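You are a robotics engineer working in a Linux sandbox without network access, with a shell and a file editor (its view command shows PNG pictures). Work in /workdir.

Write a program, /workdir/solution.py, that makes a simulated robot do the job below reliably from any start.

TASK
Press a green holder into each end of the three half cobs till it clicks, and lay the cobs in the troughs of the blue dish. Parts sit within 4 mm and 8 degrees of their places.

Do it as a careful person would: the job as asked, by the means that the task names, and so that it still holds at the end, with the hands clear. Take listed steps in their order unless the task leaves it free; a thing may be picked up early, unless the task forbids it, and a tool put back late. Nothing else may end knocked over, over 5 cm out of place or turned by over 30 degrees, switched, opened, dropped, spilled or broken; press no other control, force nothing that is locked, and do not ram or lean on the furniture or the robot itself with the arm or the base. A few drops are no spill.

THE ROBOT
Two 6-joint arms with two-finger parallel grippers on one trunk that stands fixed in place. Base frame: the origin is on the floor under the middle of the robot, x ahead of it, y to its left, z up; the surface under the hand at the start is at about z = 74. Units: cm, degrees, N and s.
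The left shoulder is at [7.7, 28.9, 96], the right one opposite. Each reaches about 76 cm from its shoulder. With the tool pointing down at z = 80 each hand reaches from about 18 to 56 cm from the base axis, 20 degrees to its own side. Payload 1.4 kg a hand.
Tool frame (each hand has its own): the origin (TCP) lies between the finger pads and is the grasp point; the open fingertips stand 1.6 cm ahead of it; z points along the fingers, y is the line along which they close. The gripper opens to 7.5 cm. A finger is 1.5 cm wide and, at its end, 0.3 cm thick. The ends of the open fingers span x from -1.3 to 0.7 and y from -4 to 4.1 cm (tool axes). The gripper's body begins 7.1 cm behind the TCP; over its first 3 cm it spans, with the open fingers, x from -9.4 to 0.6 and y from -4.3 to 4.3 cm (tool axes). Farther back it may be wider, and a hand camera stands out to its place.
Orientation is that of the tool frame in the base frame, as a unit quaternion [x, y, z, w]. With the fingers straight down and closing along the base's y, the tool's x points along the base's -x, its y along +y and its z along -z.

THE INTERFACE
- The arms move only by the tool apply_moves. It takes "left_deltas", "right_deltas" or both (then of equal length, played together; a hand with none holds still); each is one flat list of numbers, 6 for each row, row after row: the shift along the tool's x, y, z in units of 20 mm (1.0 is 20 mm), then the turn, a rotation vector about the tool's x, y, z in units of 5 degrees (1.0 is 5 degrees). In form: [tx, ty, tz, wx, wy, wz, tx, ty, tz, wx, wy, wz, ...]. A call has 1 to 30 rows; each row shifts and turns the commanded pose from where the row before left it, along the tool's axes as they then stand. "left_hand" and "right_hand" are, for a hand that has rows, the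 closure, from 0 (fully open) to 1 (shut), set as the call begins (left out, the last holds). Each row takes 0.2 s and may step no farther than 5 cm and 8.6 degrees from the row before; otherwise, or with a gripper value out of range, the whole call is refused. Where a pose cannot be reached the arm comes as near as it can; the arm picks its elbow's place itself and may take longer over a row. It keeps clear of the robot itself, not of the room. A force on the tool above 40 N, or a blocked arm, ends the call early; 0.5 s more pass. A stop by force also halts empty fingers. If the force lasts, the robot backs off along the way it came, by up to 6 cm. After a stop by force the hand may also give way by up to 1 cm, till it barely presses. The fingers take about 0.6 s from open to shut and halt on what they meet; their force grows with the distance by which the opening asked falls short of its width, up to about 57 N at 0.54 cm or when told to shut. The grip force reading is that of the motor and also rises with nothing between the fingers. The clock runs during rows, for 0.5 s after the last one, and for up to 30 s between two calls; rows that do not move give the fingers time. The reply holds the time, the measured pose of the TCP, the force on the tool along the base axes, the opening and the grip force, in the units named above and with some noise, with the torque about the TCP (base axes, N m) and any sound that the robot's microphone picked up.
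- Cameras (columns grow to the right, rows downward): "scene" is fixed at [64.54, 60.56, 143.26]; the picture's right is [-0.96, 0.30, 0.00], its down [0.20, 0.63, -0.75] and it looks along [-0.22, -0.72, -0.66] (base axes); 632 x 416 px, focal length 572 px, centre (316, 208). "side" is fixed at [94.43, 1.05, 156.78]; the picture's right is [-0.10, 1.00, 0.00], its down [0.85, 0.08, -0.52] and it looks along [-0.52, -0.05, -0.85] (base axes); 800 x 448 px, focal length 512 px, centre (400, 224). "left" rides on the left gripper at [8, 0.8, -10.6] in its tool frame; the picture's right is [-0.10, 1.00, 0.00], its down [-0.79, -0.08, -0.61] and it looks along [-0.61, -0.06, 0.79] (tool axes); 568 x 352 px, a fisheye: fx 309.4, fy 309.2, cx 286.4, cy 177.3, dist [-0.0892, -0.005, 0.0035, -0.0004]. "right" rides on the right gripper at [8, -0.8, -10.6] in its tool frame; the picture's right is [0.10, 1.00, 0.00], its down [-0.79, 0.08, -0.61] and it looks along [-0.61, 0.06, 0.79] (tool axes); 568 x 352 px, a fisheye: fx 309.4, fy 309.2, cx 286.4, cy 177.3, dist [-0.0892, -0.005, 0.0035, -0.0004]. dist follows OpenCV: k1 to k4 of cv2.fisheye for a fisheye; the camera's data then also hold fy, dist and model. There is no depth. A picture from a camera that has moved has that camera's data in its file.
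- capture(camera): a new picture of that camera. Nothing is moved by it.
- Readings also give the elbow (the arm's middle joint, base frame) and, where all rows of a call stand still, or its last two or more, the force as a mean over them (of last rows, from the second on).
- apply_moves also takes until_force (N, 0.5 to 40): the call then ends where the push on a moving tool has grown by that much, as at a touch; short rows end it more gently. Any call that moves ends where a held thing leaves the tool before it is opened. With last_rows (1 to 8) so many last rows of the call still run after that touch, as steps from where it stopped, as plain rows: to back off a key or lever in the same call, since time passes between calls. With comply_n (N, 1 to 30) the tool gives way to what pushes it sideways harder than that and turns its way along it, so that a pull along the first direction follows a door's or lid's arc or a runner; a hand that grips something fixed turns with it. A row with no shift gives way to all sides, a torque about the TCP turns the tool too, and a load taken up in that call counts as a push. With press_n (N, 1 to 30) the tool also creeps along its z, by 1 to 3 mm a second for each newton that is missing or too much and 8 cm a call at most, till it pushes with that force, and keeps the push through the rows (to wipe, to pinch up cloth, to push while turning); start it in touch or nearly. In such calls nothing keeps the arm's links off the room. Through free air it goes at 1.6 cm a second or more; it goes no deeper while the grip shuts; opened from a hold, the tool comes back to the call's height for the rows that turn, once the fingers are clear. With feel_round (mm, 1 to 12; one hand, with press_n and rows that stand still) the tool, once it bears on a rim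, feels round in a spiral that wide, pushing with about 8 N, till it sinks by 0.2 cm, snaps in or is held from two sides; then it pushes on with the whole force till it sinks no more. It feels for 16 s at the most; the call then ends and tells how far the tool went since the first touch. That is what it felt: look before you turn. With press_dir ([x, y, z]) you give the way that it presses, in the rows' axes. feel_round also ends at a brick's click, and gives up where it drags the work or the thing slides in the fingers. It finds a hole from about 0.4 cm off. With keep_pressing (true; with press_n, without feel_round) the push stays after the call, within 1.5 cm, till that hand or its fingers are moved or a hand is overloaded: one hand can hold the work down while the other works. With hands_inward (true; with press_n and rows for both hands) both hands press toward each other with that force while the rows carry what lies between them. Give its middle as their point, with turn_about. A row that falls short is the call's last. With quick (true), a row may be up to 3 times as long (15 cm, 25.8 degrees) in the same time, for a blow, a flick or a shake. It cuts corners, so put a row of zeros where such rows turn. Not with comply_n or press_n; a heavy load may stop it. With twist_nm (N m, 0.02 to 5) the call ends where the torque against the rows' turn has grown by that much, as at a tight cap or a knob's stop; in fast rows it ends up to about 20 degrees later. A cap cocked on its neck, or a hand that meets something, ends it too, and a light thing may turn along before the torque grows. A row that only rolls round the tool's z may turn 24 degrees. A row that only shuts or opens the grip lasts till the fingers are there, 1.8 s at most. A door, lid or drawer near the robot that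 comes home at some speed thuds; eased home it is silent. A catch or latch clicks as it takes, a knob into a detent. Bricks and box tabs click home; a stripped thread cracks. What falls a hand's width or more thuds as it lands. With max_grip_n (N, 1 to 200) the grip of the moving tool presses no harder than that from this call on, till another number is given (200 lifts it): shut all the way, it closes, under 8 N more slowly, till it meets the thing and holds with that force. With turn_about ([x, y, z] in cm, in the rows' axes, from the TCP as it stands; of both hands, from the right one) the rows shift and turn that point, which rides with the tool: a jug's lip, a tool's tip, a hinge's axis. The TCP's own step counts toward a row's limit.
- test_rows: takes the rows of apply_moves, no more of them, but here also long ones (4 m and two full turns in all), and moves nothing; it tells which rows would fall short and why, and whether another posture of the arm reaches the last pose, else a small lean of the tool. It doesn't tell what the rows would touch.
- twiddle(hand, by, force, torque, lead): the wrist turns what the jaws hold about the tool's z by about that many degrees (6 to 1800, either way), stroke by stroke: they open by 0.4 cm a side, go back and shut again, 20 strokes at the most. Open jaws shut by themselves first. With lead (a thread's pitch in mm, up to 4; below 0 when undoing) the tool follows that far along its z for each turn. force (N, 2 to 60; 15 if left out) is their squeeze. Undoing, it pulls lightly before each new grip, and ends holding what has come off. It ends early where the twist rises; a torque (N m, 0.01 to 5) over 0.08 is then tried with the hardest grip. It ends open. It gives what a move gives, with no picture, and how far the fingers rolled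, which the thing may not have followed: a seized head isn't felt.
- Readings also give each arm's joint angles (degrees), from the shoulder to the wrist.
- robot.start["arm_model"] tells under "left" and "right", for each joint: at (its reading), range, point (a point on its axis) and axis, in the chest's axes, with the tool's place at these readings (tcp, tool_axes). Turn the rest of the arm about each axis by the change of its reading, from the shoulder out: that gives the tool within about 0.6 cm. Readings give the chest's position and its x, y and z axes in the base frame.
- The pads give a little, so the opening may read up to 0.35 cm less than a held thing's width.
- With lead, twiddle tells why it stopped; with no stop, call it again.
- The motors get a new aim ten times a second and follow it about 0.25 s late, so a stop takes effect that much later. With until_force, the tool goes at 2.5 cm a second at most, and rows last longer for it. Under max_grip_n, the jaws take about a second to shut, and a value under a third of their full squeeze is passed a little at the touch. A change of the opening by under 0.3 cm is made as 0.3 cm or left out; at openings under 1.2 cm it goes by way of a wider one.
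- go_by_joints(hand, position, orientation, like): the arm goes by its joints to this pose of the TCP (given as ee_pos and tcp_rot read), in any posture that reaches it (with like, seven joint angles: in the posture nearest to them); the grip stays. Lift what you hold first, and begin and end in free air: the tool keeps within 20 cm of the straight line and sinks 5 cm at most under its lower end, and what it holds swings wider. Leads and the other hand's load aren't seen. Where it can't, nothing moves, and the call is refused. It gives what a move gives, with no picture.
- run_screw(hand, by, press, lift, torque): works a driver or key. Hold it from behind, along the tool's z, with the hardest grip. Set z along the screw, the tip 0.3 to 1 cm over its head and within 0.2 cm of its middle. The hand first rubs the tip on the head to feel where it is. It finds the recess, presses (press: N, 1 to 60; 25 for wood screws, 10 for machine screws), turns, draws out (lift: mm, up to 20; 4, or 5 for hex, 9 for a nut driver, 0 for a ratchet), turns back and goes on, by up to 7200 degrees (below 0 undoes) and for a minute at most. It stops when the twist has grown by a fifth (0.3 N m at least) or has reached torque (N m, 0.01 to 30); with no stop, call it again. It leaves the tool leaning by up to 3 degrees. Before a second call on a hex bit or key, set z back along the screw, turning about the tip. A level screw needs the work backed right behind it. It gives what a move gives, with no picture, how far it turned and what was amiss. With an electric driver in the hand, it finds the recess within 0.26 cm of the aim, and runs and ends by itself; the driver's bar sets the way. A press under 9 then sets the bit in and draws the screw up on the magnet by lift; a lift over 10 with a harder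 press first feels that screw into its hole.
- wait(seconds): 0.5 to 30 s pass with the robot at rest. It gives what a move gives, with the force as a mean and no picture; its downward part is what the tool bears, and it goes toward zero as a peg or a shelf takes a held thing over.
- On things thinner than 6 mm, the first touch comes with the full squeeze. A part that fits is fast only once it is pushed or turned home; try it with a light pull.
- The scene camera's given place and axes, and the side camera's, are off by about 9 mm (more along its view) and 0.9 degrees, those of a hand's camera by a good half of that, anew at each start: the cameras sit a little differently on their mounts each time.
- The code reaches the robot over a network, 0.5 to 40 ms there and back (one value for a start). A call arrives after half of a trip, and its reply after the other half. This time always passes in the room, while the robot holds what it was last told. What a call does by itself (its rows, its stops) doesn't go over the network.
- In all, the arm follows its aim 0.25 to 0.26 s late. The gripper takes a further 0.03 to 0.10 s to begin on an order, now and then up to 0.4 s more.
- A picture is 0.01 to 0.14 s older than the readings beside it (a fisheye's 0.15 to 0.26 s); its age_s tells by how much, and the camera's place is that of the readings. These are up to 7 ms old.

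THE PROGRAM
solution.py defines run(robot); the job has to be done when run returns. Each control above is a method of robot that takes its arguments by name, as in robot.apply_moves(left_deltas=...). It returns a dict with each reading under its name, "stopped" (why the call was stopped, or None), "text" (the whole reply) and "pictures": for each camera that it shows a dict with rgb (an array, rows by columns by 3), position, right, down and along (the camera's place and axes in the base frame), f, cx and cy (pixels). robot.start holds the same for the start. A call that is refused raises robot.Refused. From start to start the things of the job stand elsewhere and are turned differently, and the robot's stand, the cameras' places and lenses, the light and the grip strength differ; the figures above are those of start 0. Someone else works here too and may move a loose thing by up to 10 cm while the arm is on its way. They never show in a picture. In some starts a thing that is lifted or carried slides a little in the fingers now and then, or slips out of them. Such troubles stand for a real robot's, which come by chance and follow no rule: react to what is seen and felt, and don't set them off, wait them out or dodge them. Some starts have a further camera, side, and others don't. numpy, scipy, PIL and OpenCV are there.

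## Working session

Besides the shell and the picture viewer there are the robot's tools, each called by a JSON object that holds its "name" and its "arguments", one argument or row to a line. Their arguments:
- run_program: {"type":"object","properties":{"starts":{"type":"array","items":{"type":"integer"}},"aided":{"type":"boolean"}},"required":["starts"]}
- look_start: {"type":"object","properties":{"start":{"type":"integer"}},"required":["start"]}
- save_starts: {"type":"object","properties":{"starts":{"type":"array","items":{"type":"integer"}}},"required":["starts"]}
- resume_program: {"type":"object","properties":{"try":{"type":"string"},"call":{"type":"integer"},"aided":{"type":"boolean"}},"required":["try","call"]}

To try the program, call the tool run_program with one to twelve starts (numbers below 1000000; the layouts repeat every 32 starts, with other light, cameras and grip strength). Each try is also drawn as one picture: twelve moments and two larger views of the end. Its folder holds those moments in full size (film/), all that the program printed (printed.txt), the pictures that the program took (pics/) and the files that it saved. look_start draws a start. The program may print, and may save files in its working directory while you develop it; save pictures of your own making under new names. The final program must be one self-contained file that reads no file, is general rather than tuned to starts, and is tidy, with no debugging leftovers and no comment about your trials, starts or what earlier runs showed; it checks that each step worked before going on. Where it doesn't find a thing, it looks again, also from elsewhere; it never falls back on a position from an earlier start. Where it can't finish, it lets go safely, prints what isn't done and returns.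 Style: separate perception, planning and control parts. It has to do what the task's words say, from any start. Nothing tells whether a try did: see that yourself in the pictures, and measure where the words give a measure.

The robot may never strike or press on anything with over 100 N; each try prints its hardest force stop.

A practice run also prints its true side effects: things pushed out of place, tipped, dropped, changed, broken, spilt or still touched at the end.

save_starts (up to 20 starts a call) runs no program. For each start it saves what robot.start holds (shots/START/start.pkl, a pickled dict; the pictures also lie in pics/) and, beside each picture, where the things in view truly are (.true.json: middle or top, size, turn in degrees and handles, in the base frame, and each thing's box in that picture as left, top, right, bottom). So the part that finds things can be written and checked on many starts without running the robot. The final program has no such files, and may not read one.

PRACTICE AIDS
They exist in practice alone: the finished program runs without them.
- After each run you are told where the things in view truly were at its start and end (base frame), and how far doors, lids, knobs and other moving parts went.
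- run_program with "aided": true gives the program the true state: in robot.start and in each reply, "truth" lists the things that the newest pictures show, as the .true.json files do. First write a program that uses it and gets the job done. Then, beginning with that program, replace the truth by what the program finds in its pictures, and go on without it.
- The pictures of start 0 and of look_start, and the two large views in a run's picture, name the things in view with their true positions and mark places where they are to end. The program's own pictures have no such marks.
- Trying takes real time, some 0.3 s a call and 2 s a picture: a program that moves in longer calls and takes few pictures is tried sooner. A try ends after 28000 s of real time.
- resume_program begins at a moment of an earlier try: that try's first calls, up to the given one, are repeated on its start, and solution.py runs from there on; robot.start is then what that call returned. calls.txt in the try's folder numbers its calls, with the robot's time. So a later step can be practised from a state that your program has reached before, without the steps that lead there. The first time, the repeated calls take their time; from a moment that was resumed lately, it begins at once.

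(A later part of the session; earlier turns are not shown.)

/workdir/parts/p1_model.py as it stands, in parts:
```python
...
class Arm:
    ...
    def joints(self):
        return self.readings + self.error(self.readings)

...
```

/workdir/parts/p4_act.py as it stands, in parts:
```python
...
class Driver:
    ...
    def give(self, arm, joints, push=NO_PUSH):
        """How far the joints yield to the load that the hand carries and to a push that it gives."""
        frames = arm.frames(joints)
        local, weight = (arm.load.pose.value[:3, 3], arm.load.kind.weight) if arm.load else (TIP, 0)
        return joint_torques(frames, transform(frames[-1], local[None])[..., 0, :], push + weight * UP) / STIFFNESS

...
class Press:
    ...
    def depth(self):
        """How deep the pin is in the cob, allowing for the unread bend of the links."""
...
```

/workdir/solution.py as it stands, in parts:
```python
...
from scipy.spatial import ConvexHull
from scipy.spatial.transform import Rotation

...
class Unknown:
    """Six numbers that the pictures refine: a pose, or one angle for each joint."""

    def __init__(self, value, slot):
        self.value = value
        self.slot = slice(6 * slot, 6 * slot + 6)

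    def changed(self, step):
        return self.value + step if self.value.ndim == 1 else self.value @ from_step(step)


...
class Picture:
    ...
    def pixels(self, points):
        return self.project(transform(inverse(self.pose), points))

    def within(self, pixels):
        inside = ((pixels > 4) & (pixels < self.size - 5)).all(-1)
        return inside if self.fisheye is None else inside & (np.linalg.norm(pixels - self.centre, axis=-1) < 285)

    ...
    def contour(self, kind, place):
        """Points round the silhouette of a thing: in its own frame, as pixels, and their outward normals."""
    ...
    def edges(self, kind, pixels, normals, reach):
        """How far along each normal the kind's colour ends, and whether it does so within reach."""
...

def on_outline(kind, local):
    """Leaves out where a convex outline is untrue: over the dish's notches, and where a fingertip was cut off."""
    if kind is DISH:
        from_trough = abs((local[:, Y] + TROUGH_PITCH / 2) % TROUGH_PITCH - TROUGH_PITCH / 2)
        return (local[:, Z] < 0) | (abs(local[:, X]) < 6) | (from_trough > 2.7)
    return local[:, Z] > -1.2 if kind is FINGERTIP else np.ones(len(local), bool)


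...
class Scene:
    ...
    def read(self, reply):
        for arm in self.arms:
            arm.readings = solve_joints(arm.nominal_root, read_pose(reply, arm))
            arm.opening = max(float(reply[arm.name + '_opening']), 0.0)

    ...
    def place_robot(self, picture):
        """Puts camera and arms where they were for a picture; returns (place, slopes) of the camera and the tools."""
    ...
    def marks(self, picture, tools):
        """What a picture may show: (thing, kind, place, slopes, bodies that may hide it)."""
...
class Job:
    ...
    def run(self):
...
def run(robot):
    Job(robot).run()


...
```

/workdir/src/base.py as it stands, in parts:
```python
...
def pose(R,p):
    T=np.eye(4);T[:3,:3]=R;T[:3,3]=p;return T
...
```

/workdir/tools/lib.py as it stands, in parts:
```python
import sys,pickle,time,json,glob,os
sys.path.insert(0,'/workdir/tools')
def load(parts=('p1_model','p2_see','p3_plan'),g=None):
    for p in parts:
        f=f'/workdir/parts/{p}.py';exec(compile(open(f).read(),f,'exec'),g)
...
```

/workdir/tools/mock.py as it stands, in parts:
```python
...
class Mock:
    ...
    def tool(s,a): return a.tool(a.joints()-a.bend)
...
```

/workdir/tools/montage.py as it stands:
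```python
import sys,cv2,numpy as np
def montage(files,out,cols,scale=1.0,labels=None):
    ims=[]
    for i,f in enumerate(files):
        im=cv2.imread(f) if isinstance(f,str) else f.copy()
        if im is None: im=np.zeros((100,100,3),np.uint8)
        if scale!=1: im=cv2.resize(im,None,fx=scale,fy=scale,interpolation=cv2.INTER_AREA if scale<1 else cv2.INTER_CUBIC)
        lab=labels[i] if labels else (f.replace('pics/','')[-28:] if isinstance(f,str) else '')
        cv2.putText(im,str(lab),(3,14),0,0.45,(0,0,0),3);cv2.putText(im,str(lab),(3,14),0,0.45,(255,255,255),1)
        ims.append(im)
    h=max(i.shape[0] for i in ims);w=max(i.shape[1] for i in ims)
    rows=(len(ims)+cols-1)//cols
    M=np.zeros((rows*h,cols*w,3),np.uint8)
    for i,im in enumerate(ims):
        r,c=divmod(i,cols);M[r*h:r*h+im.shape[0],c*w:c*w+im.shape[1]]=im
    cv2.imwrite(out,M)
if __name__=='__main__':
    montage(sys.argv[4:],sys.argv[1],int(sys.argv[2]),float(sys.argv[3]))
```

```bash
cd /workdir && cat > tools/replay.py <<'E'
"""Replays a recorded try through the code that made it (or other code), up to a call."""
import sys,pickle,runpy,io,contextlib,numpy as np,cv2
sys.path.insert(0,'/workdir/tools')
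from montage import montage
np.set_printoptions(precision=2,suppress=True,linewidth=220)
class Stop(BaseException): pass
def decode(d): return dict(d,pictures={c:dict(p,rgb=cv2.imdecode(p['rgb'],1)) for c,p in d['pictures'].items()})
def record(run): return pickle.load(open(f'/workdir/runs/{run}/rec.pkl','rb'))
class Replay:
    class Refused(Exception): pass
    def __init__(s,run,stop): s.log=record(run);s.start=decode(s.log[0][2]);s.n=0;s.stop=stop
    def __getattr__(s,name):
        def f(**k):
            if s.n>=min(s.stop,len(s.log)-1): raise Stop
            s.n+=1;assert s.log[s.n][0]==name,(s.n,name);return decode(s.log[s.n][2])
        return f
def replay(run,stop,code=None,hook=None):
    G={};f=code or f'/workdir/runs/{run}/solution.py';exec(compile(open(f).read(),f,'exec'),G);r=Replay(run,stop);job=G['Job'](r);job.shots={}
    cap=job.driver.capture
    def capture(c):
        p=cap(c);p.n=r.n;p.rgb=decode(r.log[r.n][2])['pictures'][c]['rgb'];p.truth=r.log[r.n][2].get('truth');job.shots[r.n]=p;return p
    job.driver.capture=capture
    if hook: hook(job,r,G)
    try: job.run()
    except Stop: pass
    return job,r,G
def draw(G,sc,p,S=2,crop=None):
    im=cv2.resize(np.ascontiguousarray((255*(p.rgb[...,::-1]/255.)**.7).astype(np.uint8)),None,fx=S,fy=S,interpolation=cv2.INTER_CUBIC);tf=G['transform']
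    _,tools=sc.place_robot(p)
    for thing,kind,place,slopes,screen in sc.marks(p,tools):
        c=p.contour(kind,place)
        if c is None: continue
        local,u,n,_=c;vis=p.within(u)&G['on_outline'](kind,local)&~G['hidden'](p.pose[:3,3],tf(place,local),screen,.12);off,ok=p.edges(kind,u,n,3)
        for a,v,o,k in zip(u,vis,off,ok):
            if v: cv2.circle(im,tuple(((a+.5)*S-.5).round().astype(int)),1,(255,0,255) if k and abs(o)<1.5 else (0,0,255),-1)
        for x in {'holder':[4],'cob':[-5.5,5.5]}.get(kind.name,[]): cv2.drawMarker(im,tuple(((p.pixels(tf(place,np.array([[x,0,0.]])))[0]+.5)*S-.5).clip(-9,9999).round().astype(int)),(255,255,0),0,7)
    return im if crop is None else im[crop[1]*S:crop[3]*S,crop[0]*S:crop[2]*S]
def shots(run,ns,S=2,crop=None,code=None):
    out=[]
    def hook(job,r,G):
        ob=job.scene.observe
        def observe(p):
            ob(p)
            if p.n in ns and p.n==r.n and p.n not in [o[0] for o in out]: out.append((p.n,draw(G,job.scene,p,S,crop)))
        job.scene.observe=observe
    res=replay(run,max(ns),code,hook);return [o[1] for o in out],res
E
cd tools; cat > /tmp/c.py <<'E'
import sys;sys.path.insert(0,'/workdir/tools')
from replay import *
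ims,(job,r,G)=shots('014_start7',[51,57,60,65,216,223],3,(190,40,390,240))
cv2.imwrite('/workdir/out/a.png',np.vstack([np.hstack(ims[:3]),np.hstack(ims[3:])])[::1,::1])
E
timeout 300 python3 /tmp/c.py; python3 -c "
import cv2;im=cv2.imread('/workdir/out/a.png');cv2.imwrite('/workdir/out/a.png',cv2.resize(im,None,fx=.75,fy=.75,interpolation=cv2.INTER_AREA))"
```

```text
Trouble: the holder did not click in
```

View /workdir/out/a.png

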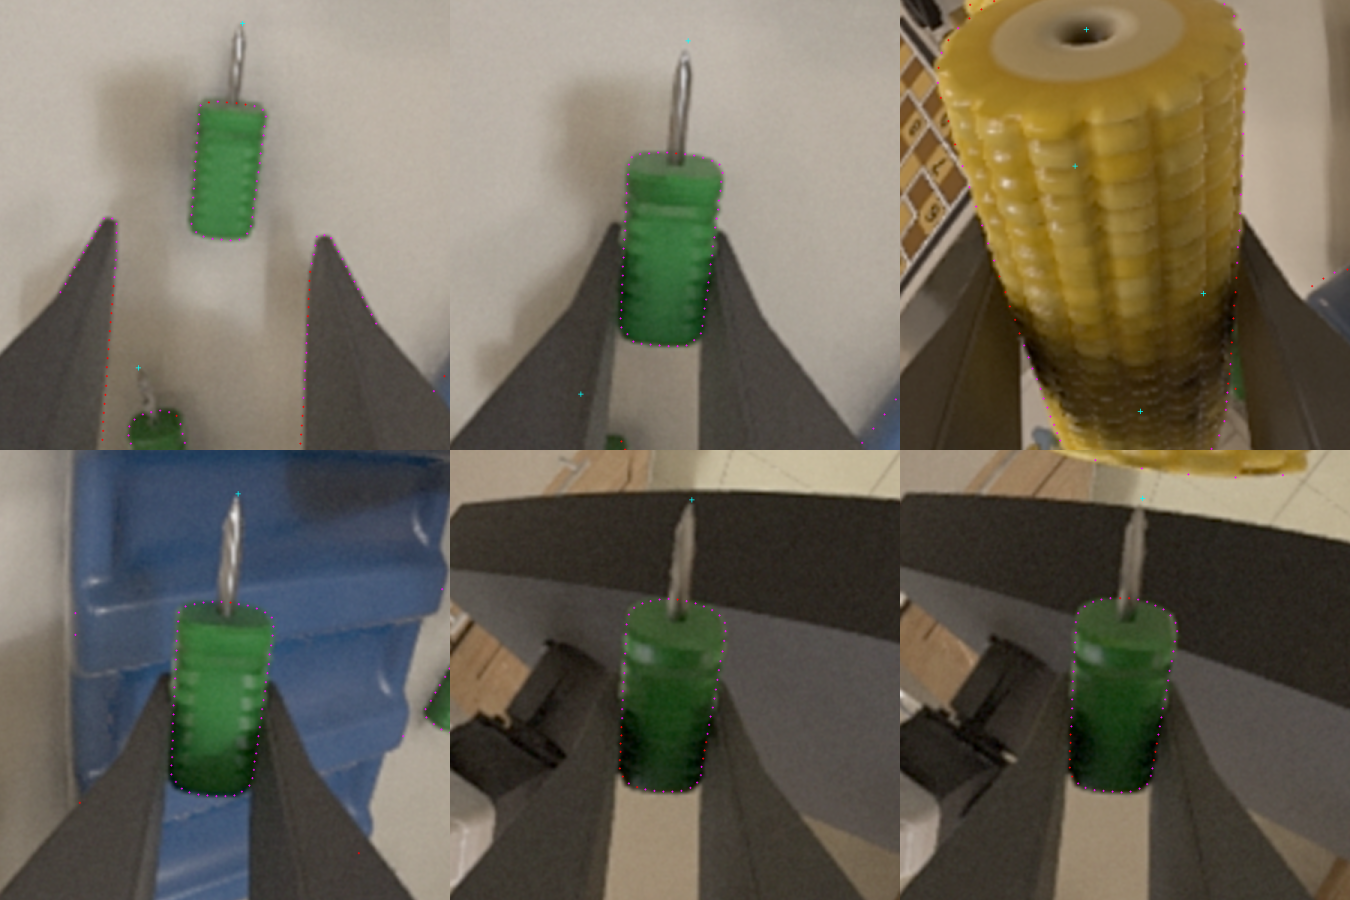

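```bash
cd /workdir && grep -n "take R\|press\|push\|Trouble" runs/014_start13/log.txt | cut -c1-130 | head -24; cat > /tmp/d.py <<'E'
import sys;sys.path.insert(0,'/workdir/tools')
from replay import *
def hook(job,r,G):
    P=G['Press'];op=P.push
    def push(s,f,d):
        o=op(s,f,d);dr=s.driver;inv=G['inverse']
        def dep(k):
            pl=[a.tool(a.joints()-k*(dr.aims[a]-a.readings-dr.give(a,a.joints())))@a.load.pose.value for a in(s.cob_arm,s.pin_arm)]
            return (inv(pl[0]@s.seat)@pl[1])[:3,3]+[2.25,0,0]
        if r.n<75 or 183<r.n<200 or 220<r.n<232 or r.n>420: print(r.n,f,'raw',dep(0),'k.12',dep(.12),'est %.2f'%s.depth(),'lagC',(dr.aims[s.cob_arm]-s.cob_arm.readings)*57.3,'lagP',(dr.aims[s.pin_arm]-s.pin_arm.readings)*57.3,'wantP',dr.give(s.pin_arm,s.pin_arm.joints(),f*s.axis)[3:5]*57.3)
        return o
    P.push=push
replay('014_start7',440,hook=hook)
E
timeout 300 python3 /tmp/d.py | cut -c1-230
```

```text
18:80 t129 take R h15[34. 22.] slant27/open4.0/sc3.1
21:89 t147 press L R
26:   push 0:-0.13 2:-0.08 4:0.43 6:0.40 8:0.37 0:0.57
29:   push 0:0.42 2:0.39 4:0.32 6:0.25 8:0.15 0:0.34
32:   push 0:0.33 2:0.19 4:0.14 6:0.11 8:0.04 0:-0.29
35:   push 0:-0.65 2:-0.72 4:-0.83 6:-0.95 8:-1.05 0:-1.36
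38:   push 0:0.00 2:-0.03 4:0.43 6:0.41 8:0.42 0:0.66
41:   push 0:0.46 2:0.34 4:0.32 6:0.25 8:0.20 0:0.35
42:   push 0:0.46 2:0.34 4:0.32 6:0.25 8:0.20 0:0.35 0:0.35
43:Trouble: the holder did not click in
45:172 t257 press L R
50:   push 0:-0.01 2:-0.09 4:0.47 6:0.44 8:0.41 0:0.66
53:   push 0:0.40 2:0.31 4:0.33 6:0.26 8:0.18 0:0.32
56:   push 0:-0.16 2:0.28 4:1.25 6:1.24 8:1.15 10:1.06 12:0.94 14:0.81 16:0.69 18:0.57 20:0.47 22:0.47 24:0.41 26:0.27 28:0.17 30:
57:   push 0:-0.16 2:0.28 4:1.25 6:1.24 8:1.15 10:1.06 12:0.94 14:0.81 16:0.69 18:0.57 20:0.47 22:0.47 24:0.41 26:0.27 28:0.17 30:
58:Trouble: the holder did not click in
60:232 t337 press L R
65:   push 0:-0.11 2:-0.08 4:0.53 6:0.52 8:0.49 0:0.57
68:   push 0:0.04 2:-0.09 4:-0.11 6:-0.15 8:-0.22 0:-0.06
71:   push 0:-0.00 2:-0.11 4:-0.20 6:-0.20 8:-0.27 0:-0.11
74:   push 0:-0.07 2:-0.15 4:-0.21 6:-0.21 8:-0.30 0:-0.23
77:   push 0:-0.11 2:-0.21 4:-0.20 6:-0.25 8:-0.32 0:-0.25
80:   push 0:0.18 2:0.07 4:-0.02 6:0.02 8:0.21 0:-0.04
81:   push 0:0.18 2:0.07 4:-0.02 6:0.02 8:0.21 0:-0.04 0:-0.04
68 0 raw [ 0.31 -0.07 -0.09] k.12 [ 0.26 -0.06 -0.11] est 0.31 lagC [ 0.13 -0.43 -0.11 -0.42  1.48 -0.73] lagP [ 0.37 -0.17 -0.13  0.2  -0.17  0.11] wantP [-0.05 -0.04]
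69 2 raw [ 0.48 -0.01 -0.08] k.12 [ 0.21 -0.11 -0.06] est 0.24 lagC [ 0.05 -0.85 -0.29 -2.64  1.63 -0.68] lagP [ 0.56  0.14  0.17  1.15 -2.36 -0.08] wantP [ 1.08 -1.78]
70 4 raw [ 0.58  0.03 -0.12] k.12 [ 0.04 -0.18 -0.06] est 0.09 lagC [ 0.04 -1.08 -1.   -4.    2.   -0.9 ] lagP [ 1.26  0.34  0.27  2.78 -4.13 -0.05] wantP [ 2.21 -3.52]
71 6 raw [ 0.71  0.01 -0.1 ] k.12 [-0.09 -0.32  0.01] est -0.03 lagC [ 0.13 -1.42 -1.42 -5.94  2.31 -0.58] lagP [ 1.96  0.43  0.93  3.37 -5.79  0.05] wantP [ 3.33 -5.25]
72 8 raw [ 0.79  0.04 -0.1 ] k.12 [-0.28 -0.39  0.06] est -0.20 lagC [ 0.14 -1.44 -2.77 -6.35  2.78  0.22] lagP [ 2.59  0.52  1.04  5.01 -7.67  0.05] wantP [ 4.44 -6.99]
73 0 raw [-0.42 -0.17 -0.03] k.12 [-0.41 -0.18 -0.05] est -0.42 lagC [ 0.06 -0.54 -0.09  0.53  1.24 -0.44] lagP [-0.06 -0.27  0.31 -0.26 -0.01  0.01] wantP [-0.05 -0.04]
Trouble: the holder did not click in
188 0 raw [ 0.41 -0.22  0.29] k.12 [ 0.4  -0.22  0.27] est 0.41 lagC [-0.2  -0.84  0.18 -0.26  1.2  -1.01] lagP [ 0.02 -0.91  1.1  -0.9   0.02  0.13] wantP [-0.06 -0.03]
189 2 raw [ 0.73 -0.12  0.4 ] k.12 [ 0.49 -0.21  0.43] est 0.48 lagC [-0.24 -1.   -0.55 -1.63  1.73 -0.95] lagP [ 0.46 -0.41  0.95  0.2  -1.54 -0.15] wantP [ 0.98 -1.81]
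190 4 raw [ 1.64 -0.06  0.61] k.12 [ 1.23 -0.25  0.69] est 1.14 lagC [-0.25 -1.49 -0.49 -2.92  2.41 -0.92] lagP [ 0.99 -0.05  0.95  1.55 -2.53  0.07] wantP [ 1.99 -3.58]
191 6.0 raw [ 2.36 -0.09  0.56] k.12 [ 1.68 -0.38  0.65] est 1.62 lagC [-0.26 -1.8  -0.75 -5.28  3.05 -1.53] lagP [ 1.87  0.12  1.12  2.9  -4.08 -0.09] wantP [ 2.92 -5.36]
192 8.0 raw [ 2.59 -0.08  0.6 ] k.12 [ 1.61 -0.47  0.74] est 1.61 lagC [-0.29 -2.12 -1.57 -6.87  3.62 -1.17] lagP [ 2.81  0.19  1.47  3.79 -6.12  0.01] wantP [ 3.85 -7.16]
193 10.0 raw [ 2.74 -0.12  0.62] k.12 [ 1.5  -0.62  0.78] est 1.52 lagC [-0.23 -2.21 -2.29 -8.29  4.56 -0.94] lagP [ 3.24  0.49  1.58  5.08 -8.6  -0.08] wantP [ 4.78 -8.98]
194 12.0 raw [ 2.95 -0.02  0.65] k.12 [ 1.46 -0.6   0.83] est 1.48 lagC [-0.26 -2.41 -2.99 -9.6   5.14 -1.01] lagP [  3.93   0.75   1.63   6.26 -10.37  -0.08] wantP [  5.73 -10.75]
195 14.0 raw [3.52 0.14 0.66] k.12 [ 1.81 -0.51  0.83] est 1.80 lagC [ -0.33  -2.73  -3.65 -10.33   5.39  -0.96] lagP [  4.45   0.72   2.11   6.96 -11.88   0.37] wantP [  6.63 -12.48]
196 0 raw [ 2.32 -0.04  0.56] k.12 [ 2.41 -0.02  0.58] est 2.32 lagC [-0.13 -0.58  0.24  0.87  1.9  -1.48] lagP [-0.16 -0.4   0.15 -0.21  0.96  0.13] wantP [-0.06 -0.03]
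227 0 raw [ 0.66 -0.08 -0.1 ] k.12 [ 0.65 -0.09 -0.06] est 0.66 lagC [-0.31 -0.71 -0.51  0.3   1.52 -0.88] lagP [-0.42  0.24 -0.45  0.76 -0.51 -0.58] wantP [-0.06 -0.05]
228 2 raw [ 0.78 -0.04 -0.13] k.12 [ 0.53 -0.02 -0.08] est 0.57 lagC [-0.57 -0.84 -0.29  2.25  2.73 -0.81] lagP [-0.59  0.1   0.23 -0.27  2.25 -0.3 ] wantP [-0.32  1.92]
229 4 raw [ 0.95 -0.06 -0.11] k.12 [ 0.51 -0.01 -0.04] est 0.54 lagC [-0.79 -1.09  0.02  4.2   3.84 -1.22] lagP [-0.96  0.06  0.57 -0.75  4.   -0.15] wantP [-0.59  3.89]
230 6 raw [ 1.06 -0.08 -0.16] k.12 [ 0.4  -0.02 -0.08] est 0.44 lagC [-1.02 -1.46  0.49  5.64  5.07 -1.26] lagP [-1.46  0.38  0.58 -0.89  5.87  0.06] wantP [-0.84  5.86]
231 8 raw [ 1.15 -0.09 -0.18] k.12 [ 0.29 -0.   -0.09] est 0.33 lagC [-1.15 -1.76  1.03  6.93  6.14 -1.56] lagP [-1.83  0.78  0.62 -1.    8.01 -0.43] wantP [-1.08  7.83]
Trouble: the holder did not click in
Trouble: the holder did not click in
421 4 raw [ 0.96 -0.06  0.07] k.12 [ 0.57 -0.    0.15] est 0.57 lagC [-0.76 -1.01  0.37  3.16  2.71 -1.38] lagP [-1.34 -0.13  0.61  1.42  3.25  0.  ] wantP [1.01 3.84]
422 6 raw [ 1.01 -0.12  0.05] k.12 [ 0.42 -0.03  0.16] est 0.43 lagC [-0.95 -1.08  0.89  4.86  3.44 -1.54] lagP [-1.76  0.05  0.87  1.88  5.27 -0.04] wantP [1.54 5.75]
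423 8 raw [ 1.11 -0.13  0.01] k.12 [ 0.32 -0.02  0.14] est 0.33 lagC [-1.12 -1.13  1.16  6.6   4.02 -1.66] lagP [-2.21  0.17  1.08  2.51  7.17 -0.09] wantP [2.1  7.65]
424 0 raw [-0.51 -0.32 -0.04] k.12 [-0.48 -0.36 -0.03] est -0.51 lagC [-0.52 -0.97  0.02 -0.86  1.41 -1.62] lagP [-0.08 -1.05  0.37  0.06 -0.28 -0.04] wantP [-0.07 -0.  ]
431 0 raw [0.58 0.21 0.41] k.12 [0.58 0.21 0.45] est 0.58 lagC [-0.52 -0.97 -0.03 -0.82  1.4  -1.56] lagP [-0.44 -0.49  0.58 -0.03 -0.55 -0.19] wantP [-0.07 -0.01]
432 2 raw [1.35 0.12 0.39] k.12 [1.23 0.14 0.45] est 1.16 lagC [-0.65 -0.87 -0.12  0.88  2.15 -1.25] lagP [-0.53 -0.31  0.4   0.64  0.87 -0.03] wantP [0.44 1.92]
433 4.0 raw [1.78 0.17 0.54] k.12 [1.41 0.22 0.64] est 1.39 lagC [-0.77 -1.14  0.75  2.51  3.02 -1.96] lagP [-1.19  0.02  0.69  1.01  2.94 -0.43] wantP [0.86 3.86]
434 6.0 raw [2.48 0.14 0.52] k.12 [1.96 0.2  0.63] est 1.91 lagC [-0.94 -1.22  1.02  3.71  3.67 -2.43] lagP [-1.77 -0.03  0.89  1.5   4.33 -0.41] wantP [1.26 5.78]
435 8.0 raw [2.69 0.13 0.52] k.12 [1.92 0.2  0.65] est 1.93 lagC [-1.14 -1.33  1.27  6.03  4.38 -2.29] lagP [-2.61  0.34  0.84  2.03  6.7  -0.57] wantP [1.59 7.74]
436 10.0 raw [2.83 0.12 0.49] k.12 [1.87 0.21 0.65] est 1.88 lagC [-1.29 -1.49  1.91  7.33  5.1  -2.63] lagP [-2.85  0.5   1.08  2.32  9.28 -0.23] wantP [1.92 9.69]
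437 12.0 raw [3.41 0.1  0.44] k.12 [2.3  0.2  0.58] est 2.27 lagC [-1.47 -1.51  1.95  8.86  5.52 -2.34] lagP [-3.26  0.59  1.25  2.65 10.65 -0.41] wantP [ 2.27 11.58]
438 0 raw [2.61 0.1  0.5 ] k.12 [2.66 0.09 0.54] est 2.61 lagC [-0.49 -0.82 -0.65 -0.73  1.72 -1.22] lagP [-0.56 -0.38 -0.06  0.54 -1.52 -0.55] wantP [-0.07 -0.01]
```

```bash
cd /workdir && sed -n '18,30p;45,57p' runs/014_start13/log.txt | cut -c1-150; cat > /tmp/c.py <<'E'
import sys;sys.path.insert(0,'/workdir/tools')
from replay import *
L=record('014_start13');ns=[i for i,e in enumerate(L) if e[0]=='capture' and 87<i<215];print([(i,L[i][1]['camera'][0]) for i in ns])
R=[i for i in ns if L[i][1]['camera']=='right'];Lf=[i for i in ns if L[i][1]['camera']=='left']
use=[R[0],R[1],R[2],R[3],R[-1],Lf[1]];print(use)
ims,(job,r,G)=shots('014_start13',use,3,(190,80,390,280))
cv2.imwrite('/workdir/out/a.png',cv2.resize(np.vstack([np.hstack(ims[:3]),np.hstack(ims[3:])]),None,fx=.75,fy=.75,interpolation=cv2.INTER_AREA))
E
timeout 300 python3 /tmp/c.py
```

```text
80 t129 take R h15[34. 22.] slant27/open4.0/sc3.1
   lying 82 holder m0.90 v4.27  true-est [ 0.25  0.4  -0.  ] 
   held 88 holder m0.87 w1.72 [0.04 0.01 0.76]  true-est [ 0.51  0.84 -0.3 ] other m0.59
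89 t147 press L R
   held 93 cob m0.86 w4.44 [-0.36  0.01  0.77]  true-est [ 0.36  0.47 -0.08] other mnan
   held 94 holder m0.98 w1.70 [0.35 0.01 0.64]  true-est [ 0.66  1.11 -0.37] other mnan
   held 97 cob m0.86 w4.44 [-0.37  0.01  0.77]  true-est [ 0.37  0.48 -0.08] other mnan
   held 98 holder m1.00 w1.70 [0.4  0.02 0.56]  true-est [ 0.74  1.22 -0.47] other mnan
   push 0:-0.13 2:-0.08 4:0.43 6:0.40 8:0.37 0:0.57
   held 107 cob m0.72 w4.44 [-0.38  0.01  0.77]  true-est [ 0.34  0.33 -0.09] other m0.00
   held 108 holder m0.96 w1.70 [0.44 0.02 0.5 ]  true-est [ 0.81  1.26 -0.44] other mnan
   push 0:0.42 2:0.39 4:0.32 6:0.25 8:0.15 0:0.34
   held 120 cob m0.77 w4.44 [-0.37  0.01  0.78]  true-est [ 0.26  0.22 -0.07] other m0.00
172 t257 press L R
   held 174 cob m0.88 w4.44 [-0.37  0.01  0.77]  true-est [ 0.38  0.51 -0.08] other mnan
   held 175 holder m0.96 w1.70 [0.41 0.02 0.54]  true-est [ 0.78  1.22 -0.48] other mnan
   held 179 cob m0.87 w4.44 [-0.37  0.01  0.78]  true-est [ 0.37  0.49 -0.08] other mnan
   held 180 holder m1.00 w1.70 [0.36 0.02 0.62]  true-est [ 0.71  1.14 -0.47] other mnan
   push 0:-0.01 2:-0.09 4:0.47 6:0.44 8:0.41 0:0.66
   held 192 cob m0.77 w4.44 [-0.37  0.01  0.77]  true-est [ 0.31  0.35 -0.07] other m0.00
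   held 193 holder m0.96 w1.70 [0.37 0.02 0.6 ]  true-est [ 0.71  1.15 -0.49] other mnan
   push 0:0.40 2:0.31 4:0.33 6:0.26 8:0.18 0:0.32
   held 205 cob m0.73 w4.44 [-0.38  0.01  0.78]  true-est [ 0.21  0.25 -0.11] other m0.00
   held 206 holder m0.98 w1.70 [0.38 0.03 0.6 ]  true-est [ 0.77  1.07 -0.57] other mnan
   push 0:-0.16 2:0.28 4:1.25 6:1.24 8:1.15 10:1.06 12:0.94 14:0.81 16:0.69 18:0.57 20:0.47 22:0.47 24:0.41 26:0.27 28:0.17 30:0.08 0:-0.79
   push 0:-0.16 2:0.28 4:1.25 6:1.24 8:1.15 10:1.06 12:0.94 14:0.81 16:0.69 18:0.57 20:0.47 22:0.47 24:0.41 26:0.27 28:0.17 30:0.08 0:-0.79 0:-1.54
[(88, 'r'), (93, 'l'), (94, 'r'), (97, 'l'), (98, 'r'), (107, 'l'), (108, 'r'), (120, 'l'), (121, 'r'), (133, 'l'), (134, 'r'), (146, 'l'), (147, 'r'), (157, 'l'), (158, 'r'), (174, 'l'), (175, 'r'), (179, 'l'), (180, 'r'), (192, 'l'), (193, 'r'), (205, 'l'), (206, 'r')]
[88, 94, 98, 108, 206, 97]
Trouble: the holder did not click in
```

View /workdir/out/a.png

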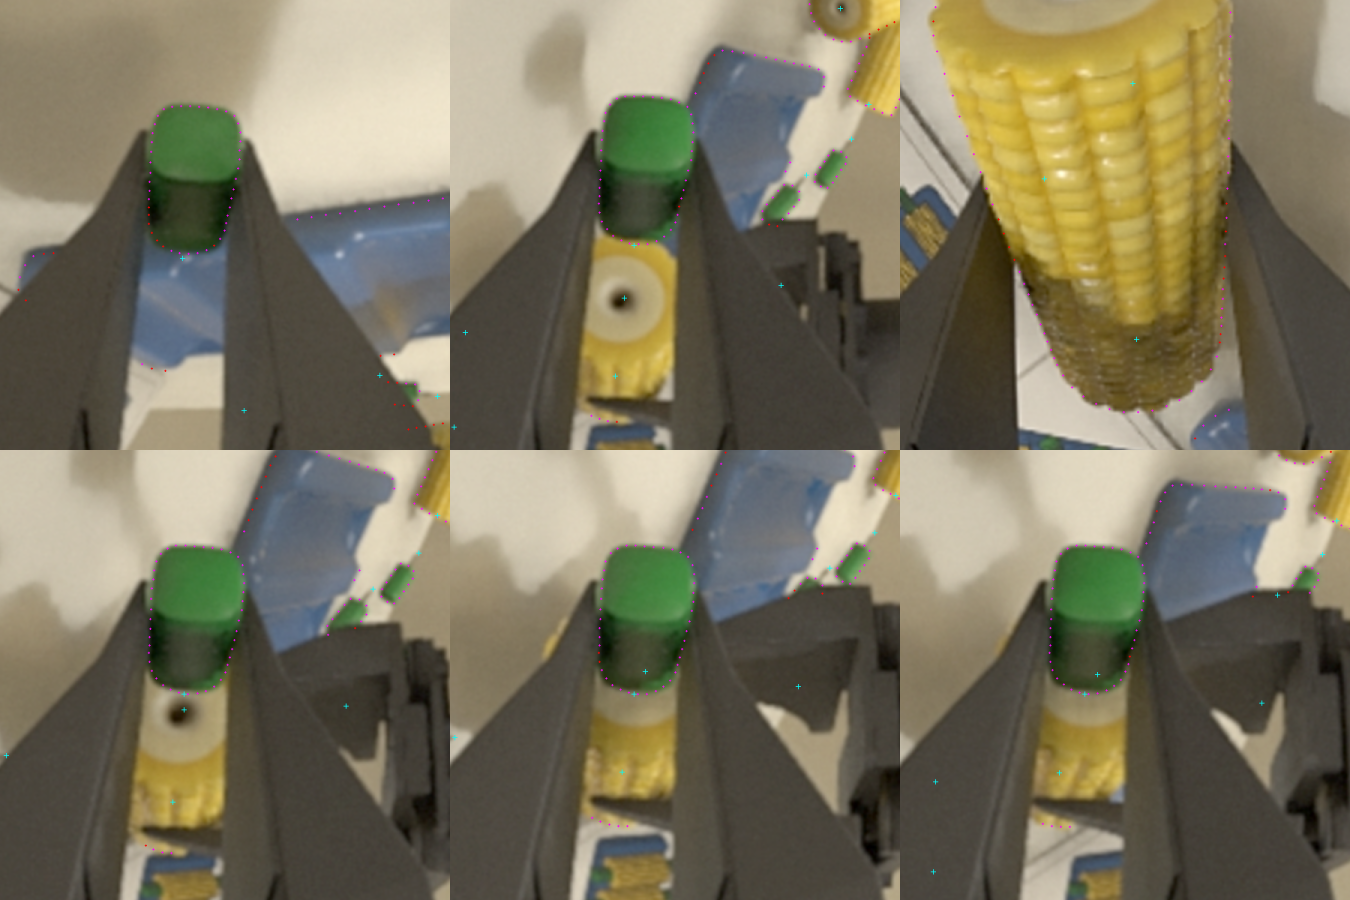

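```bash
cd /workdir && ls && wc -l parts/* && cat parts/p1_model.py
```

```text
out
parts
pics
runs
shots
solution.py
src
start0
tools
  349 parts/p1_model.py
  579 parts/p2_see.py
  399 parts/p3_plan.py
  539 parts/p4_act.py
 1866 total
"""Press a holder into each end of three half cobs and lay the cobs in the troughs of the dish.

One hand holds a cob while the other presses the holders in.  Every picture refines the places
of the things together with the true geometry of the arms, so that both hands work in one frame.
The parts are: models, perception, planning and control.  Units: cm, radians, N.
"""
import itertools
from dataclasses import dataclass

import cv2
import numpy as np
from scipy.sparse.csgraph import dijkstra
from scipy.spatial import ConvexHull
from scipy.spatial.transform import Rotation

DEG = np.pi / 180
X, Y, Z = 0, 1, 2
UP = np.array([0, 0, 1.0])


class Trouble(Exception):
    """A step did not work out; the job looks again and goes on from what it finds."""


# ======================================================================================
# Models: geometry, the things of the job and the robot
# ======================================================================================

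def rot(axis, angle):
    """Pose(s) that turn about a coordinate axis."""
    angle = np.asarray(angle, float)
    out = np.broadcast_to(np.eye(4), angle.shape + (4, 4)).copy()
    i, j = (axis + 1) % 3, (axis + 2) % 3
    out[..., i, i] = out[..., j, j] = np.cos(angle)
    out[..., j, i] = np.sin(angle)
    out[..., i, j] = -np.sin(angle)
    return out


def shift(x=0.0, y=0.0, z=0.0):
    """Pose(s) that only translate."""
    offset = np.stack(np.broadcast_arrays(x, y, z), -1)
    out = np.broadcast_to(np.eye(4), offset.shape[:-1] + (4, 4)).copy()
    out[..., :3, 3] = offset
    return out


def inverse(pose):
    out = pose.copy()
    out[..., :3, :3] = np.swapaxes(pose[..., :3, :3], -1, -2)
    out[..., :3, 3:] = -out[..., :3, :3] @ pose[..., :3, 3:]
    return out


def transform(pose, points):
    """Points (n, 3), or balls (n, 4) with their radius last, carried by pose(s)."""
    moved = points[..., :3] @ np.swapaxes(pose[..., :3, :3], -1, -2) + pose[..., None, :3, 3]
    rest = np.broadcast_to(points[..., 3:], moved.shape[:-1] + (points.shape[-1] - 3,))
    return np.concatenate([moved, rest], -1)


def from_step(step):
    """The pose given by a translation and a rotation vector."""
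    out = shift(*step[:3])
    out[:3, :3] = Rotation.from_rotvec(step[3:]).as_matrix()
    return out


def to_step(pose):
    return np.r_[pose[:3, 3], Rotation.from_matrix(pose[:3, :3]).as_rotvec()]


def adjoint(pose):
    """Maps a small step in a pose's own axes to a twist in the base frame."""
    turn = pose[:3, :3]
    return np.block([[turn, np.cross(pose[:3, 3], turn.T).T], [np.zeros((3, 3)), turn]])


def unit(vector):
    return vector / (np.linalg.norm(vector, axis=-1, keepdims=True) + 1e-12)


def heading(pose):
    return np.arctan2(pose[..., 1, 0], pose[..., 0, 0])


def grid(*axes):
    """All combinations of the given values, one to a row."""
    return np.array(list(itertools.product(*axes)), float)


FACES = unit(np.array([d for d in grid(*[(-1, 0, 1)] * 3) if d.any()] + [(0, 1, .2), (0, -1, .2)]))
FAR = 4.0


class Solid:
    """A convex body round some balls (x, y, z, radius), bounded by planes of fixed directions."""

    def __init__(self, balls):
        self.balls = np.array(balls, float)
        centres, radii = self.balls[:, :3], self.balls[:, 3:]
        self.bounds = (centres @ FACES.T + radii).max(0)
        self.low, self.high = (centres - radii).min(0), (centres + radii).max(0)


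def box(xs, ys, zs):
    return Solid(grid(xs, ys, zs, [0]))


def clearance(balls, bodies):
    """Least gap (up to FAR) of each set of balls (..., n, 4) from some (solid, pose) pairs."""
    flat = balls.reshape(-1, 4)
    gaps = np.full(len(flat), FAR)
    for solid, pose in bodies:
        local = (flat[:, :3] - pose[:3, 3]) @ pose[:3, :3]
        out = np.maximum(local - solid.high, solid.low - local)
        near = np.flatnonzero(np.maximum(np.maximum(out[:, 0], out[:, 1]), out[:, 2]) - flat[:, 3] < gaps)
        exact = (local[near] @ FACES.T - solid.bounds).max(1) - flat[near, 3]
        gaps[near] = np.minimum(gaps[near], exact)
    return gaps.reshape(balls.shape[:-1]).min(-1)


def hidden(eye, points, bodies, margin):
    """Which points lie behind one of the bodies, grown by a margin, as seen from the eye."""
    covered = np.zeros(len(points), bool)
    rays = points - eye
    aims = unit(rays)
    for solid, pose in bodies:
        centre = pose[:3, :3] @ (solid.low + solid.high) / 2 + pose[:3, 3] - eye
        size = np.linalg.norm(solid.high - solid.low) / 2 + 2 * margin
        near = np.flatnonzero(centre @ centre - np.maximum(aims @ centre, 0) ** 2 < size ** 2)
        normals = FACES @ pose[:3, :3].T
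        room = solid.bounds + margin - normals @ (eye - pose[:3, 3])
        if near.size and room.min() < 0:
            rate = rays[near] @ normals.T + 1e-12
            enter = np.where(rate < 0, room / rate, 0).max(1)
            leave = np.where(rate > 0, room / rate, 1).min(1)
            covered[near] |= enter < np.minimum(leave, 1)
    return covered


def lathe(profile, sides, squareness=2):
    """Points on a round or rounded-square bar along x, from (x, radius) pairs."""
    angle = np.arange(sides) * 2 * np.pi / sides
    section = np.c_[np.cos(angle), np.sin(angle)]
    section /= np.linalg.norm(section, squareness, axis=1, keepdims=True)
    return np.concatenate([np.c_[np.full(sides, x), radius * section] for x, radius in profile])


def slab(profile, half_size, corner):
    """Points on a plate with round corners, from (z, inset) pairs."""
    angle = np.radians(grid((0, 90, 180, 270), np.linspace(1, 89, 5)).sum(1))
    way = np.c_[np.cos(angle), np.sin(angle)]
    return np.concatenate([np.c_[np.sign(way) * (np.array(half_size) - corner) + way * (corner - inset),
                                 np.full(len(way), z)] for z, inset in profile])


@dataclass(eq=False)
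class Kind:
    """A sort of thing.  Its frame lies in the middle of its coloured body, x along its axis."""
    name: str
    count: int
    weight: float
    half_size: tuple
    outline: np.ndarray
    solids: list


TABLE = 74.0
PIN_TIP = 4.0
COLLAR = 1.75
COB = Kind('cob', 3, 1.7, (5.5, 2.25, 2.25),
           lathe([(-5.43, 2.14), (-5.2, 2.21), (5.2, 2.21), (5.43, 2.14)], 32),
           [Solid([(x, 0, 0, 2.25) for x in (-3.2, -1.1, 1.1, 3.2)]
                  + [(*point, .5) for point in lathe([(-5, 1.75), (5, 1.75)], 8)])])
HOLDER = Kind('holder', 6, .1, (1.75, .9, .9),
              np.r_[lathe([(-1.65, .62), (-1.4, .79), (1.1, .79)], 24, 4), lathe([(1.73, .85)], 24)],
              [Solid(grid((-1.3, 0, 1.25), (-.4, .4), (-.4, .4), [.5])),
               Solid([(x, 0, 0, .2) for x in (2.2, 3, PIN_TIP - .2)])])
DISH = Kind('dish', 1, 0, (7.2, 10.8, 1.05),
            slab([(-.7, .38), (0, .12), (.7, .07), (1.05, .39)], (7.2, 10.77), 1.42),
            [box((-7.2, 7.2), (-10.8, 10.8), (-1.05, 1.05))])
SEATED = COB.half_size[X] + COLLAR
TROUGH_PITCH = 6.9
TROUGHS = [shift(0, k * TROUGH_PITCH, 1.85) for k in (-1, 0, 1)]


def socket(end):
    """Pose, in a cob's frame, of a holder that is seated in the end -1 or +1."""
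    return rot(Z, np.pi * (end > 0)) @ shift(-SEATED)


FULL_OPENING = 7.5
TIP = np.array([.13, 0, 1.55])
FINGER_ROWS = [(1.4, -.2, .47, .15, 2), (.6, -.9, .4, .22, 3), (-.4, -1.8, .3, .32, 3), (-1.8, -3, .17, .45, 4),
               (-3.5, -4.4, 0, .62, 4), (-5.1, -5.8, -.3, .9, 4), (-6.7, -8.2, -.6, 1.2, 4)]


def finger(side, rows):
    """A stretch of a shut finger, from rows of balls (z, first x, last x, radius, count)."""
    return Solid([(x, side * r, z, r) for z, first, last, r, n in rows for x in np.linspace(first, last, n)])


FINGERS = [(side, finger(side, rows)) for side in (-1, 1) for rows in (FINGER_ROWS[:5], FINGER_ROWS[4:])]
TORSO = [(box(*sides), np.eye(4)) for sides in (((-6, 18), (-44, 44), (81, 86)), ((-8, 8), (-10, 10), (0, 160)),
                                                ((0, 12), (25, 35), (86, 99)), ((0, 12), (-35, -25), (86, 99)))]

UPPER_ARM, FOREARM, WRIST_LINK, TOOL = 26.4, np.array([-6, 0, 24.5]), 7.4, np.array([4.4, 0, 16.63])
ELBOW_STRAIGHT = np.arctan2(-FOREARM[X], FOREARM[Z])
JOINT_AXES = (Z, Y, Y, Y, X, Z)
JOINT_OFFSETS = [shift(), shift(2), shift(z=UPPER_ARM), shift(*FOREARM), shift(z=WRIST_LINK), shift()]
JOINT_LOW = np.array([-140 * DEG, -88 * DEG, ELBOW_STRAIGHT + 8 * DEG, -88 * DEG, -88 * DEG, -118 * DEG])
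JOINT_HIGH = np.radians([140, 118, 170, 88, 88, 118])
STIFFNESS = np.array([80, 80, 80, 10, 10, 10]) * 100.0      # servos, N cm per radian
FLEX_SHARE = .12                                            # what the links add to a servo's give, unread
WEIGHTS = [(1, (0, 0, 13.2), 9.8), (2, (-3, 0, 12.2), 11.8), (4, (0, 0, 0), 3.9), (6, (-3.5, 0, -10), 7.8)]
SAG = np.radians([0, .05, -.04, .6, .95, .5]) / 100         # unread bend per N cm of the arm's own weight


def link_frames(root, joints):
    """The frames that follow each joint, and last the tool's."""
    frames = [root]
    for k, (offset, axis) in enumerate(zip(JOINT_OFFSETS, JOINT_AXES)):
        frames.append(frames[-1] @ offset @ rot(axis, joints[..., k]))
    return frames[1:] + [frames[-1] @ shift(*TOOL)]


def joint_twists(frames):
    """Base-frame twist (..., 6, joint) that turning each joint gives to what lies beyond it."""
    axes = np.stack([frame[..., :3, axis] for frame, axis in zip(frames, JOINT_AXES)], -1)
    points = np.stack([frame[..., :3, 3] for frame in frames[:6]], -1)
    return np.concatenate([np.cross(points, axes, axis=-2), axes], -2)


def joint_torques(frames, point, force):
    """Torques about the joints of a force at a point of the hand."""
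    wrench = np.concatenate(np.broadcast_arrays(force, np.cross(point, force)), -1)
    return (wrench[..., None] * joint_twists(frames)).sum(-2)


def solve_joints(root, tool):
    """Joint angles for tool pose(s).  Out of reach, the elbow comes out beyond its range."""
    local = inverse(root) @ tool
    wrist = local[..., :3, 3] - local[..., :3, :3] @ TOOL
    azimuth = np.arctan2(wrist[..., Y], wrist[..., X])
    turn = rot(Z, -azimuth) @ local
    pitch = np.arctan2(turn[..., 0, 2], turn[..., 2, 2]) % (2 * np.pi)
    out = np.hypot(wrist[..., X], wrist[..., Y]) - JOINT_OFFSETS[1][X, 3] - WRIST_LINK * np.sin(pitch)
    up = wrist[..., Z] - WRIST_LINK * np.cos(pitch)
    forearm = np.linalg.norm(FOREARM)
    cosine = (out ** 2 + up ** 2 - UPPER_ARM ** 2 - forearm ** 2) / (2 * UPPER_ARM * forearm)
    bend = np.where(cosine <= 1, np.arccos(np.clip(cosine, -1, 1)), -np.sqrt(np.abs(cosine - 1)))
    shoulder = np.arctan2(out, up) - np.arctan2(forearm * np.sin(bend), UPPER_ARM + forearm * np.cos(bend))
    elbow = bend + ELBOW_STRAIGHT
    return np.stack([azimuth, shoulder, elbow, pitch - shoulder - elbow, -np.arcsin(np.clip(turn[..., 1, 2], -1, 1)),
                     np.arctan2(turn[..., 1, 0], turn[..., 1, 1])], -1)


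class Unknown:
    """Six numbers that the pictures refine: a pose, or one angle for each joint."""

    def __init__(self, value, slot):
        self.value = value
        self.slot = slice(6 * slot, 6 * slot + 6)

    def changed(self, step):
        return self.value + step if self.value.ndim == 1 else self.value @ from_step(step)


class Arm:
    """What is known of one arm.  'Joints' are true angles, 'readings' those that its motors report."""

    def __init__(self, name, root, zero, play):
        self.name = name
        self.side = 1 if name == 'left' else -1
        self.nominal_root = shift(6, 30 * self.side, 96)
        self.root, self.zero, self.play = root, zero, play
        self.readings = np.zeros(6)
        self.opening = FULL_OPENING
        self.load = None
        self.links = [
            (1, Solid([(0, 0, z, 4.5) for z in np.linspace(14, UPPER_ARM, 3)])),
            (2, Solid([(-6, 0, z, 4.3) for z in np.linspace(0, FOREARM[Z], 5)])),
            (3, Solid([(0, 0, 0, 4.2), (-6.2, 0, WRIST_LINK, 4)])),
            (6, Solid([(-4.4, 0, z, 3.5) for z in (-11.5, -14, -17)] + [(-8, 0, -11.5, 1.8)])),
            (6, Solid(grid((-7.9, -4.4, -.9), (-2.8, 0, 2.8), [-8.6], [1.7]))),
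            (6, Solid([(x, .085 * x * self.side, -11.2, .9) for x in (1, 2.7, 4.4, 6.1)])),
            (6, Solid([(8.7, .85 * self.side, -11.5, 1.9)]))]

    def error(self, angles):
        """True less read joint angles in a posture."""
        frames = link_frames(self.nominal_root, angles)
        torque = sum(joint_torques(frames, transform(frames[k], np.array([at]))[..., 0, :], -weight * UP)
                     * (np.arange(6) <= k) for k, at, weight in WEIGHTS)
        return self.zero.value + self.play.value + SAG * torque

    def joints(self):
        return self.readings + self.error(self.readings)

    def frames(self, joints=None):
        return link_frames(self.root.value, self.joints() if joints is None else joints)

    def tool(self, joints=None):
        return self.frames(joints)[-1]

    def solve(self, tool):
        return solve_joints(self.root.value, tool)

    def slack(self, joints):
        """How far the tightest joint is from the end of its range."""
        angles = joints - self.zero.value
        return np.minimum(angles - JOINT_LOW, JOINT_HIGH - angles).min(-1)

    def bodies(self, joints=None, opening=None):
        """The arm and its fingers as (solid, pose) pairs."""
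        frames = self.frames(joints)
        half = np.asarray(self.opening if opening is None else opening) / 2
        return ([(solid, frames[k]) for k, solid in self.links]
                + [(solid, frames[-1] @ shift(y=side * half)) for side, solid in FINGERS])


class Thing:
    """A dish, cob or holder; its pose is in the base frame, or in the tool frame of the arm that holds it."""

    def __init__(self, kind, pose):
        self.kind, self.pose = kind, pose
        self.arm = None
        self.holders = {}       # of a cob: end -> pose of the holder that sits in it
        self.pin_votes = 0.0    # of a holder: evidence that the pin lies along +x
        self.misses = 0         # pictures in a row that did not show it in its place
        self.match = 0.0        # share of its outline that the last picture confirmed
        self.failures = 0

    def place(self):
        return self.pose.value if self.arm is None else self.arm.tool() @ self.pose.value

    def parts(self):
        return [(self.kind, np.eye(4))] + [(HOLDER, local) for local in self.holders.values()]

    def bodies(self, place=None):
        place = self.place() if place is None else place
        return [(solid, place @ local) for kind, local in self.parts() for solid in kind.solids]


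def balls_of(bodies):
    """The balls (..., n, 4) of (solid, pose) pairs whose poses may be stacked alike."""
    return np.concatenate([transform(pose, solid.balls) for solid, pose in bodies], -2)
```

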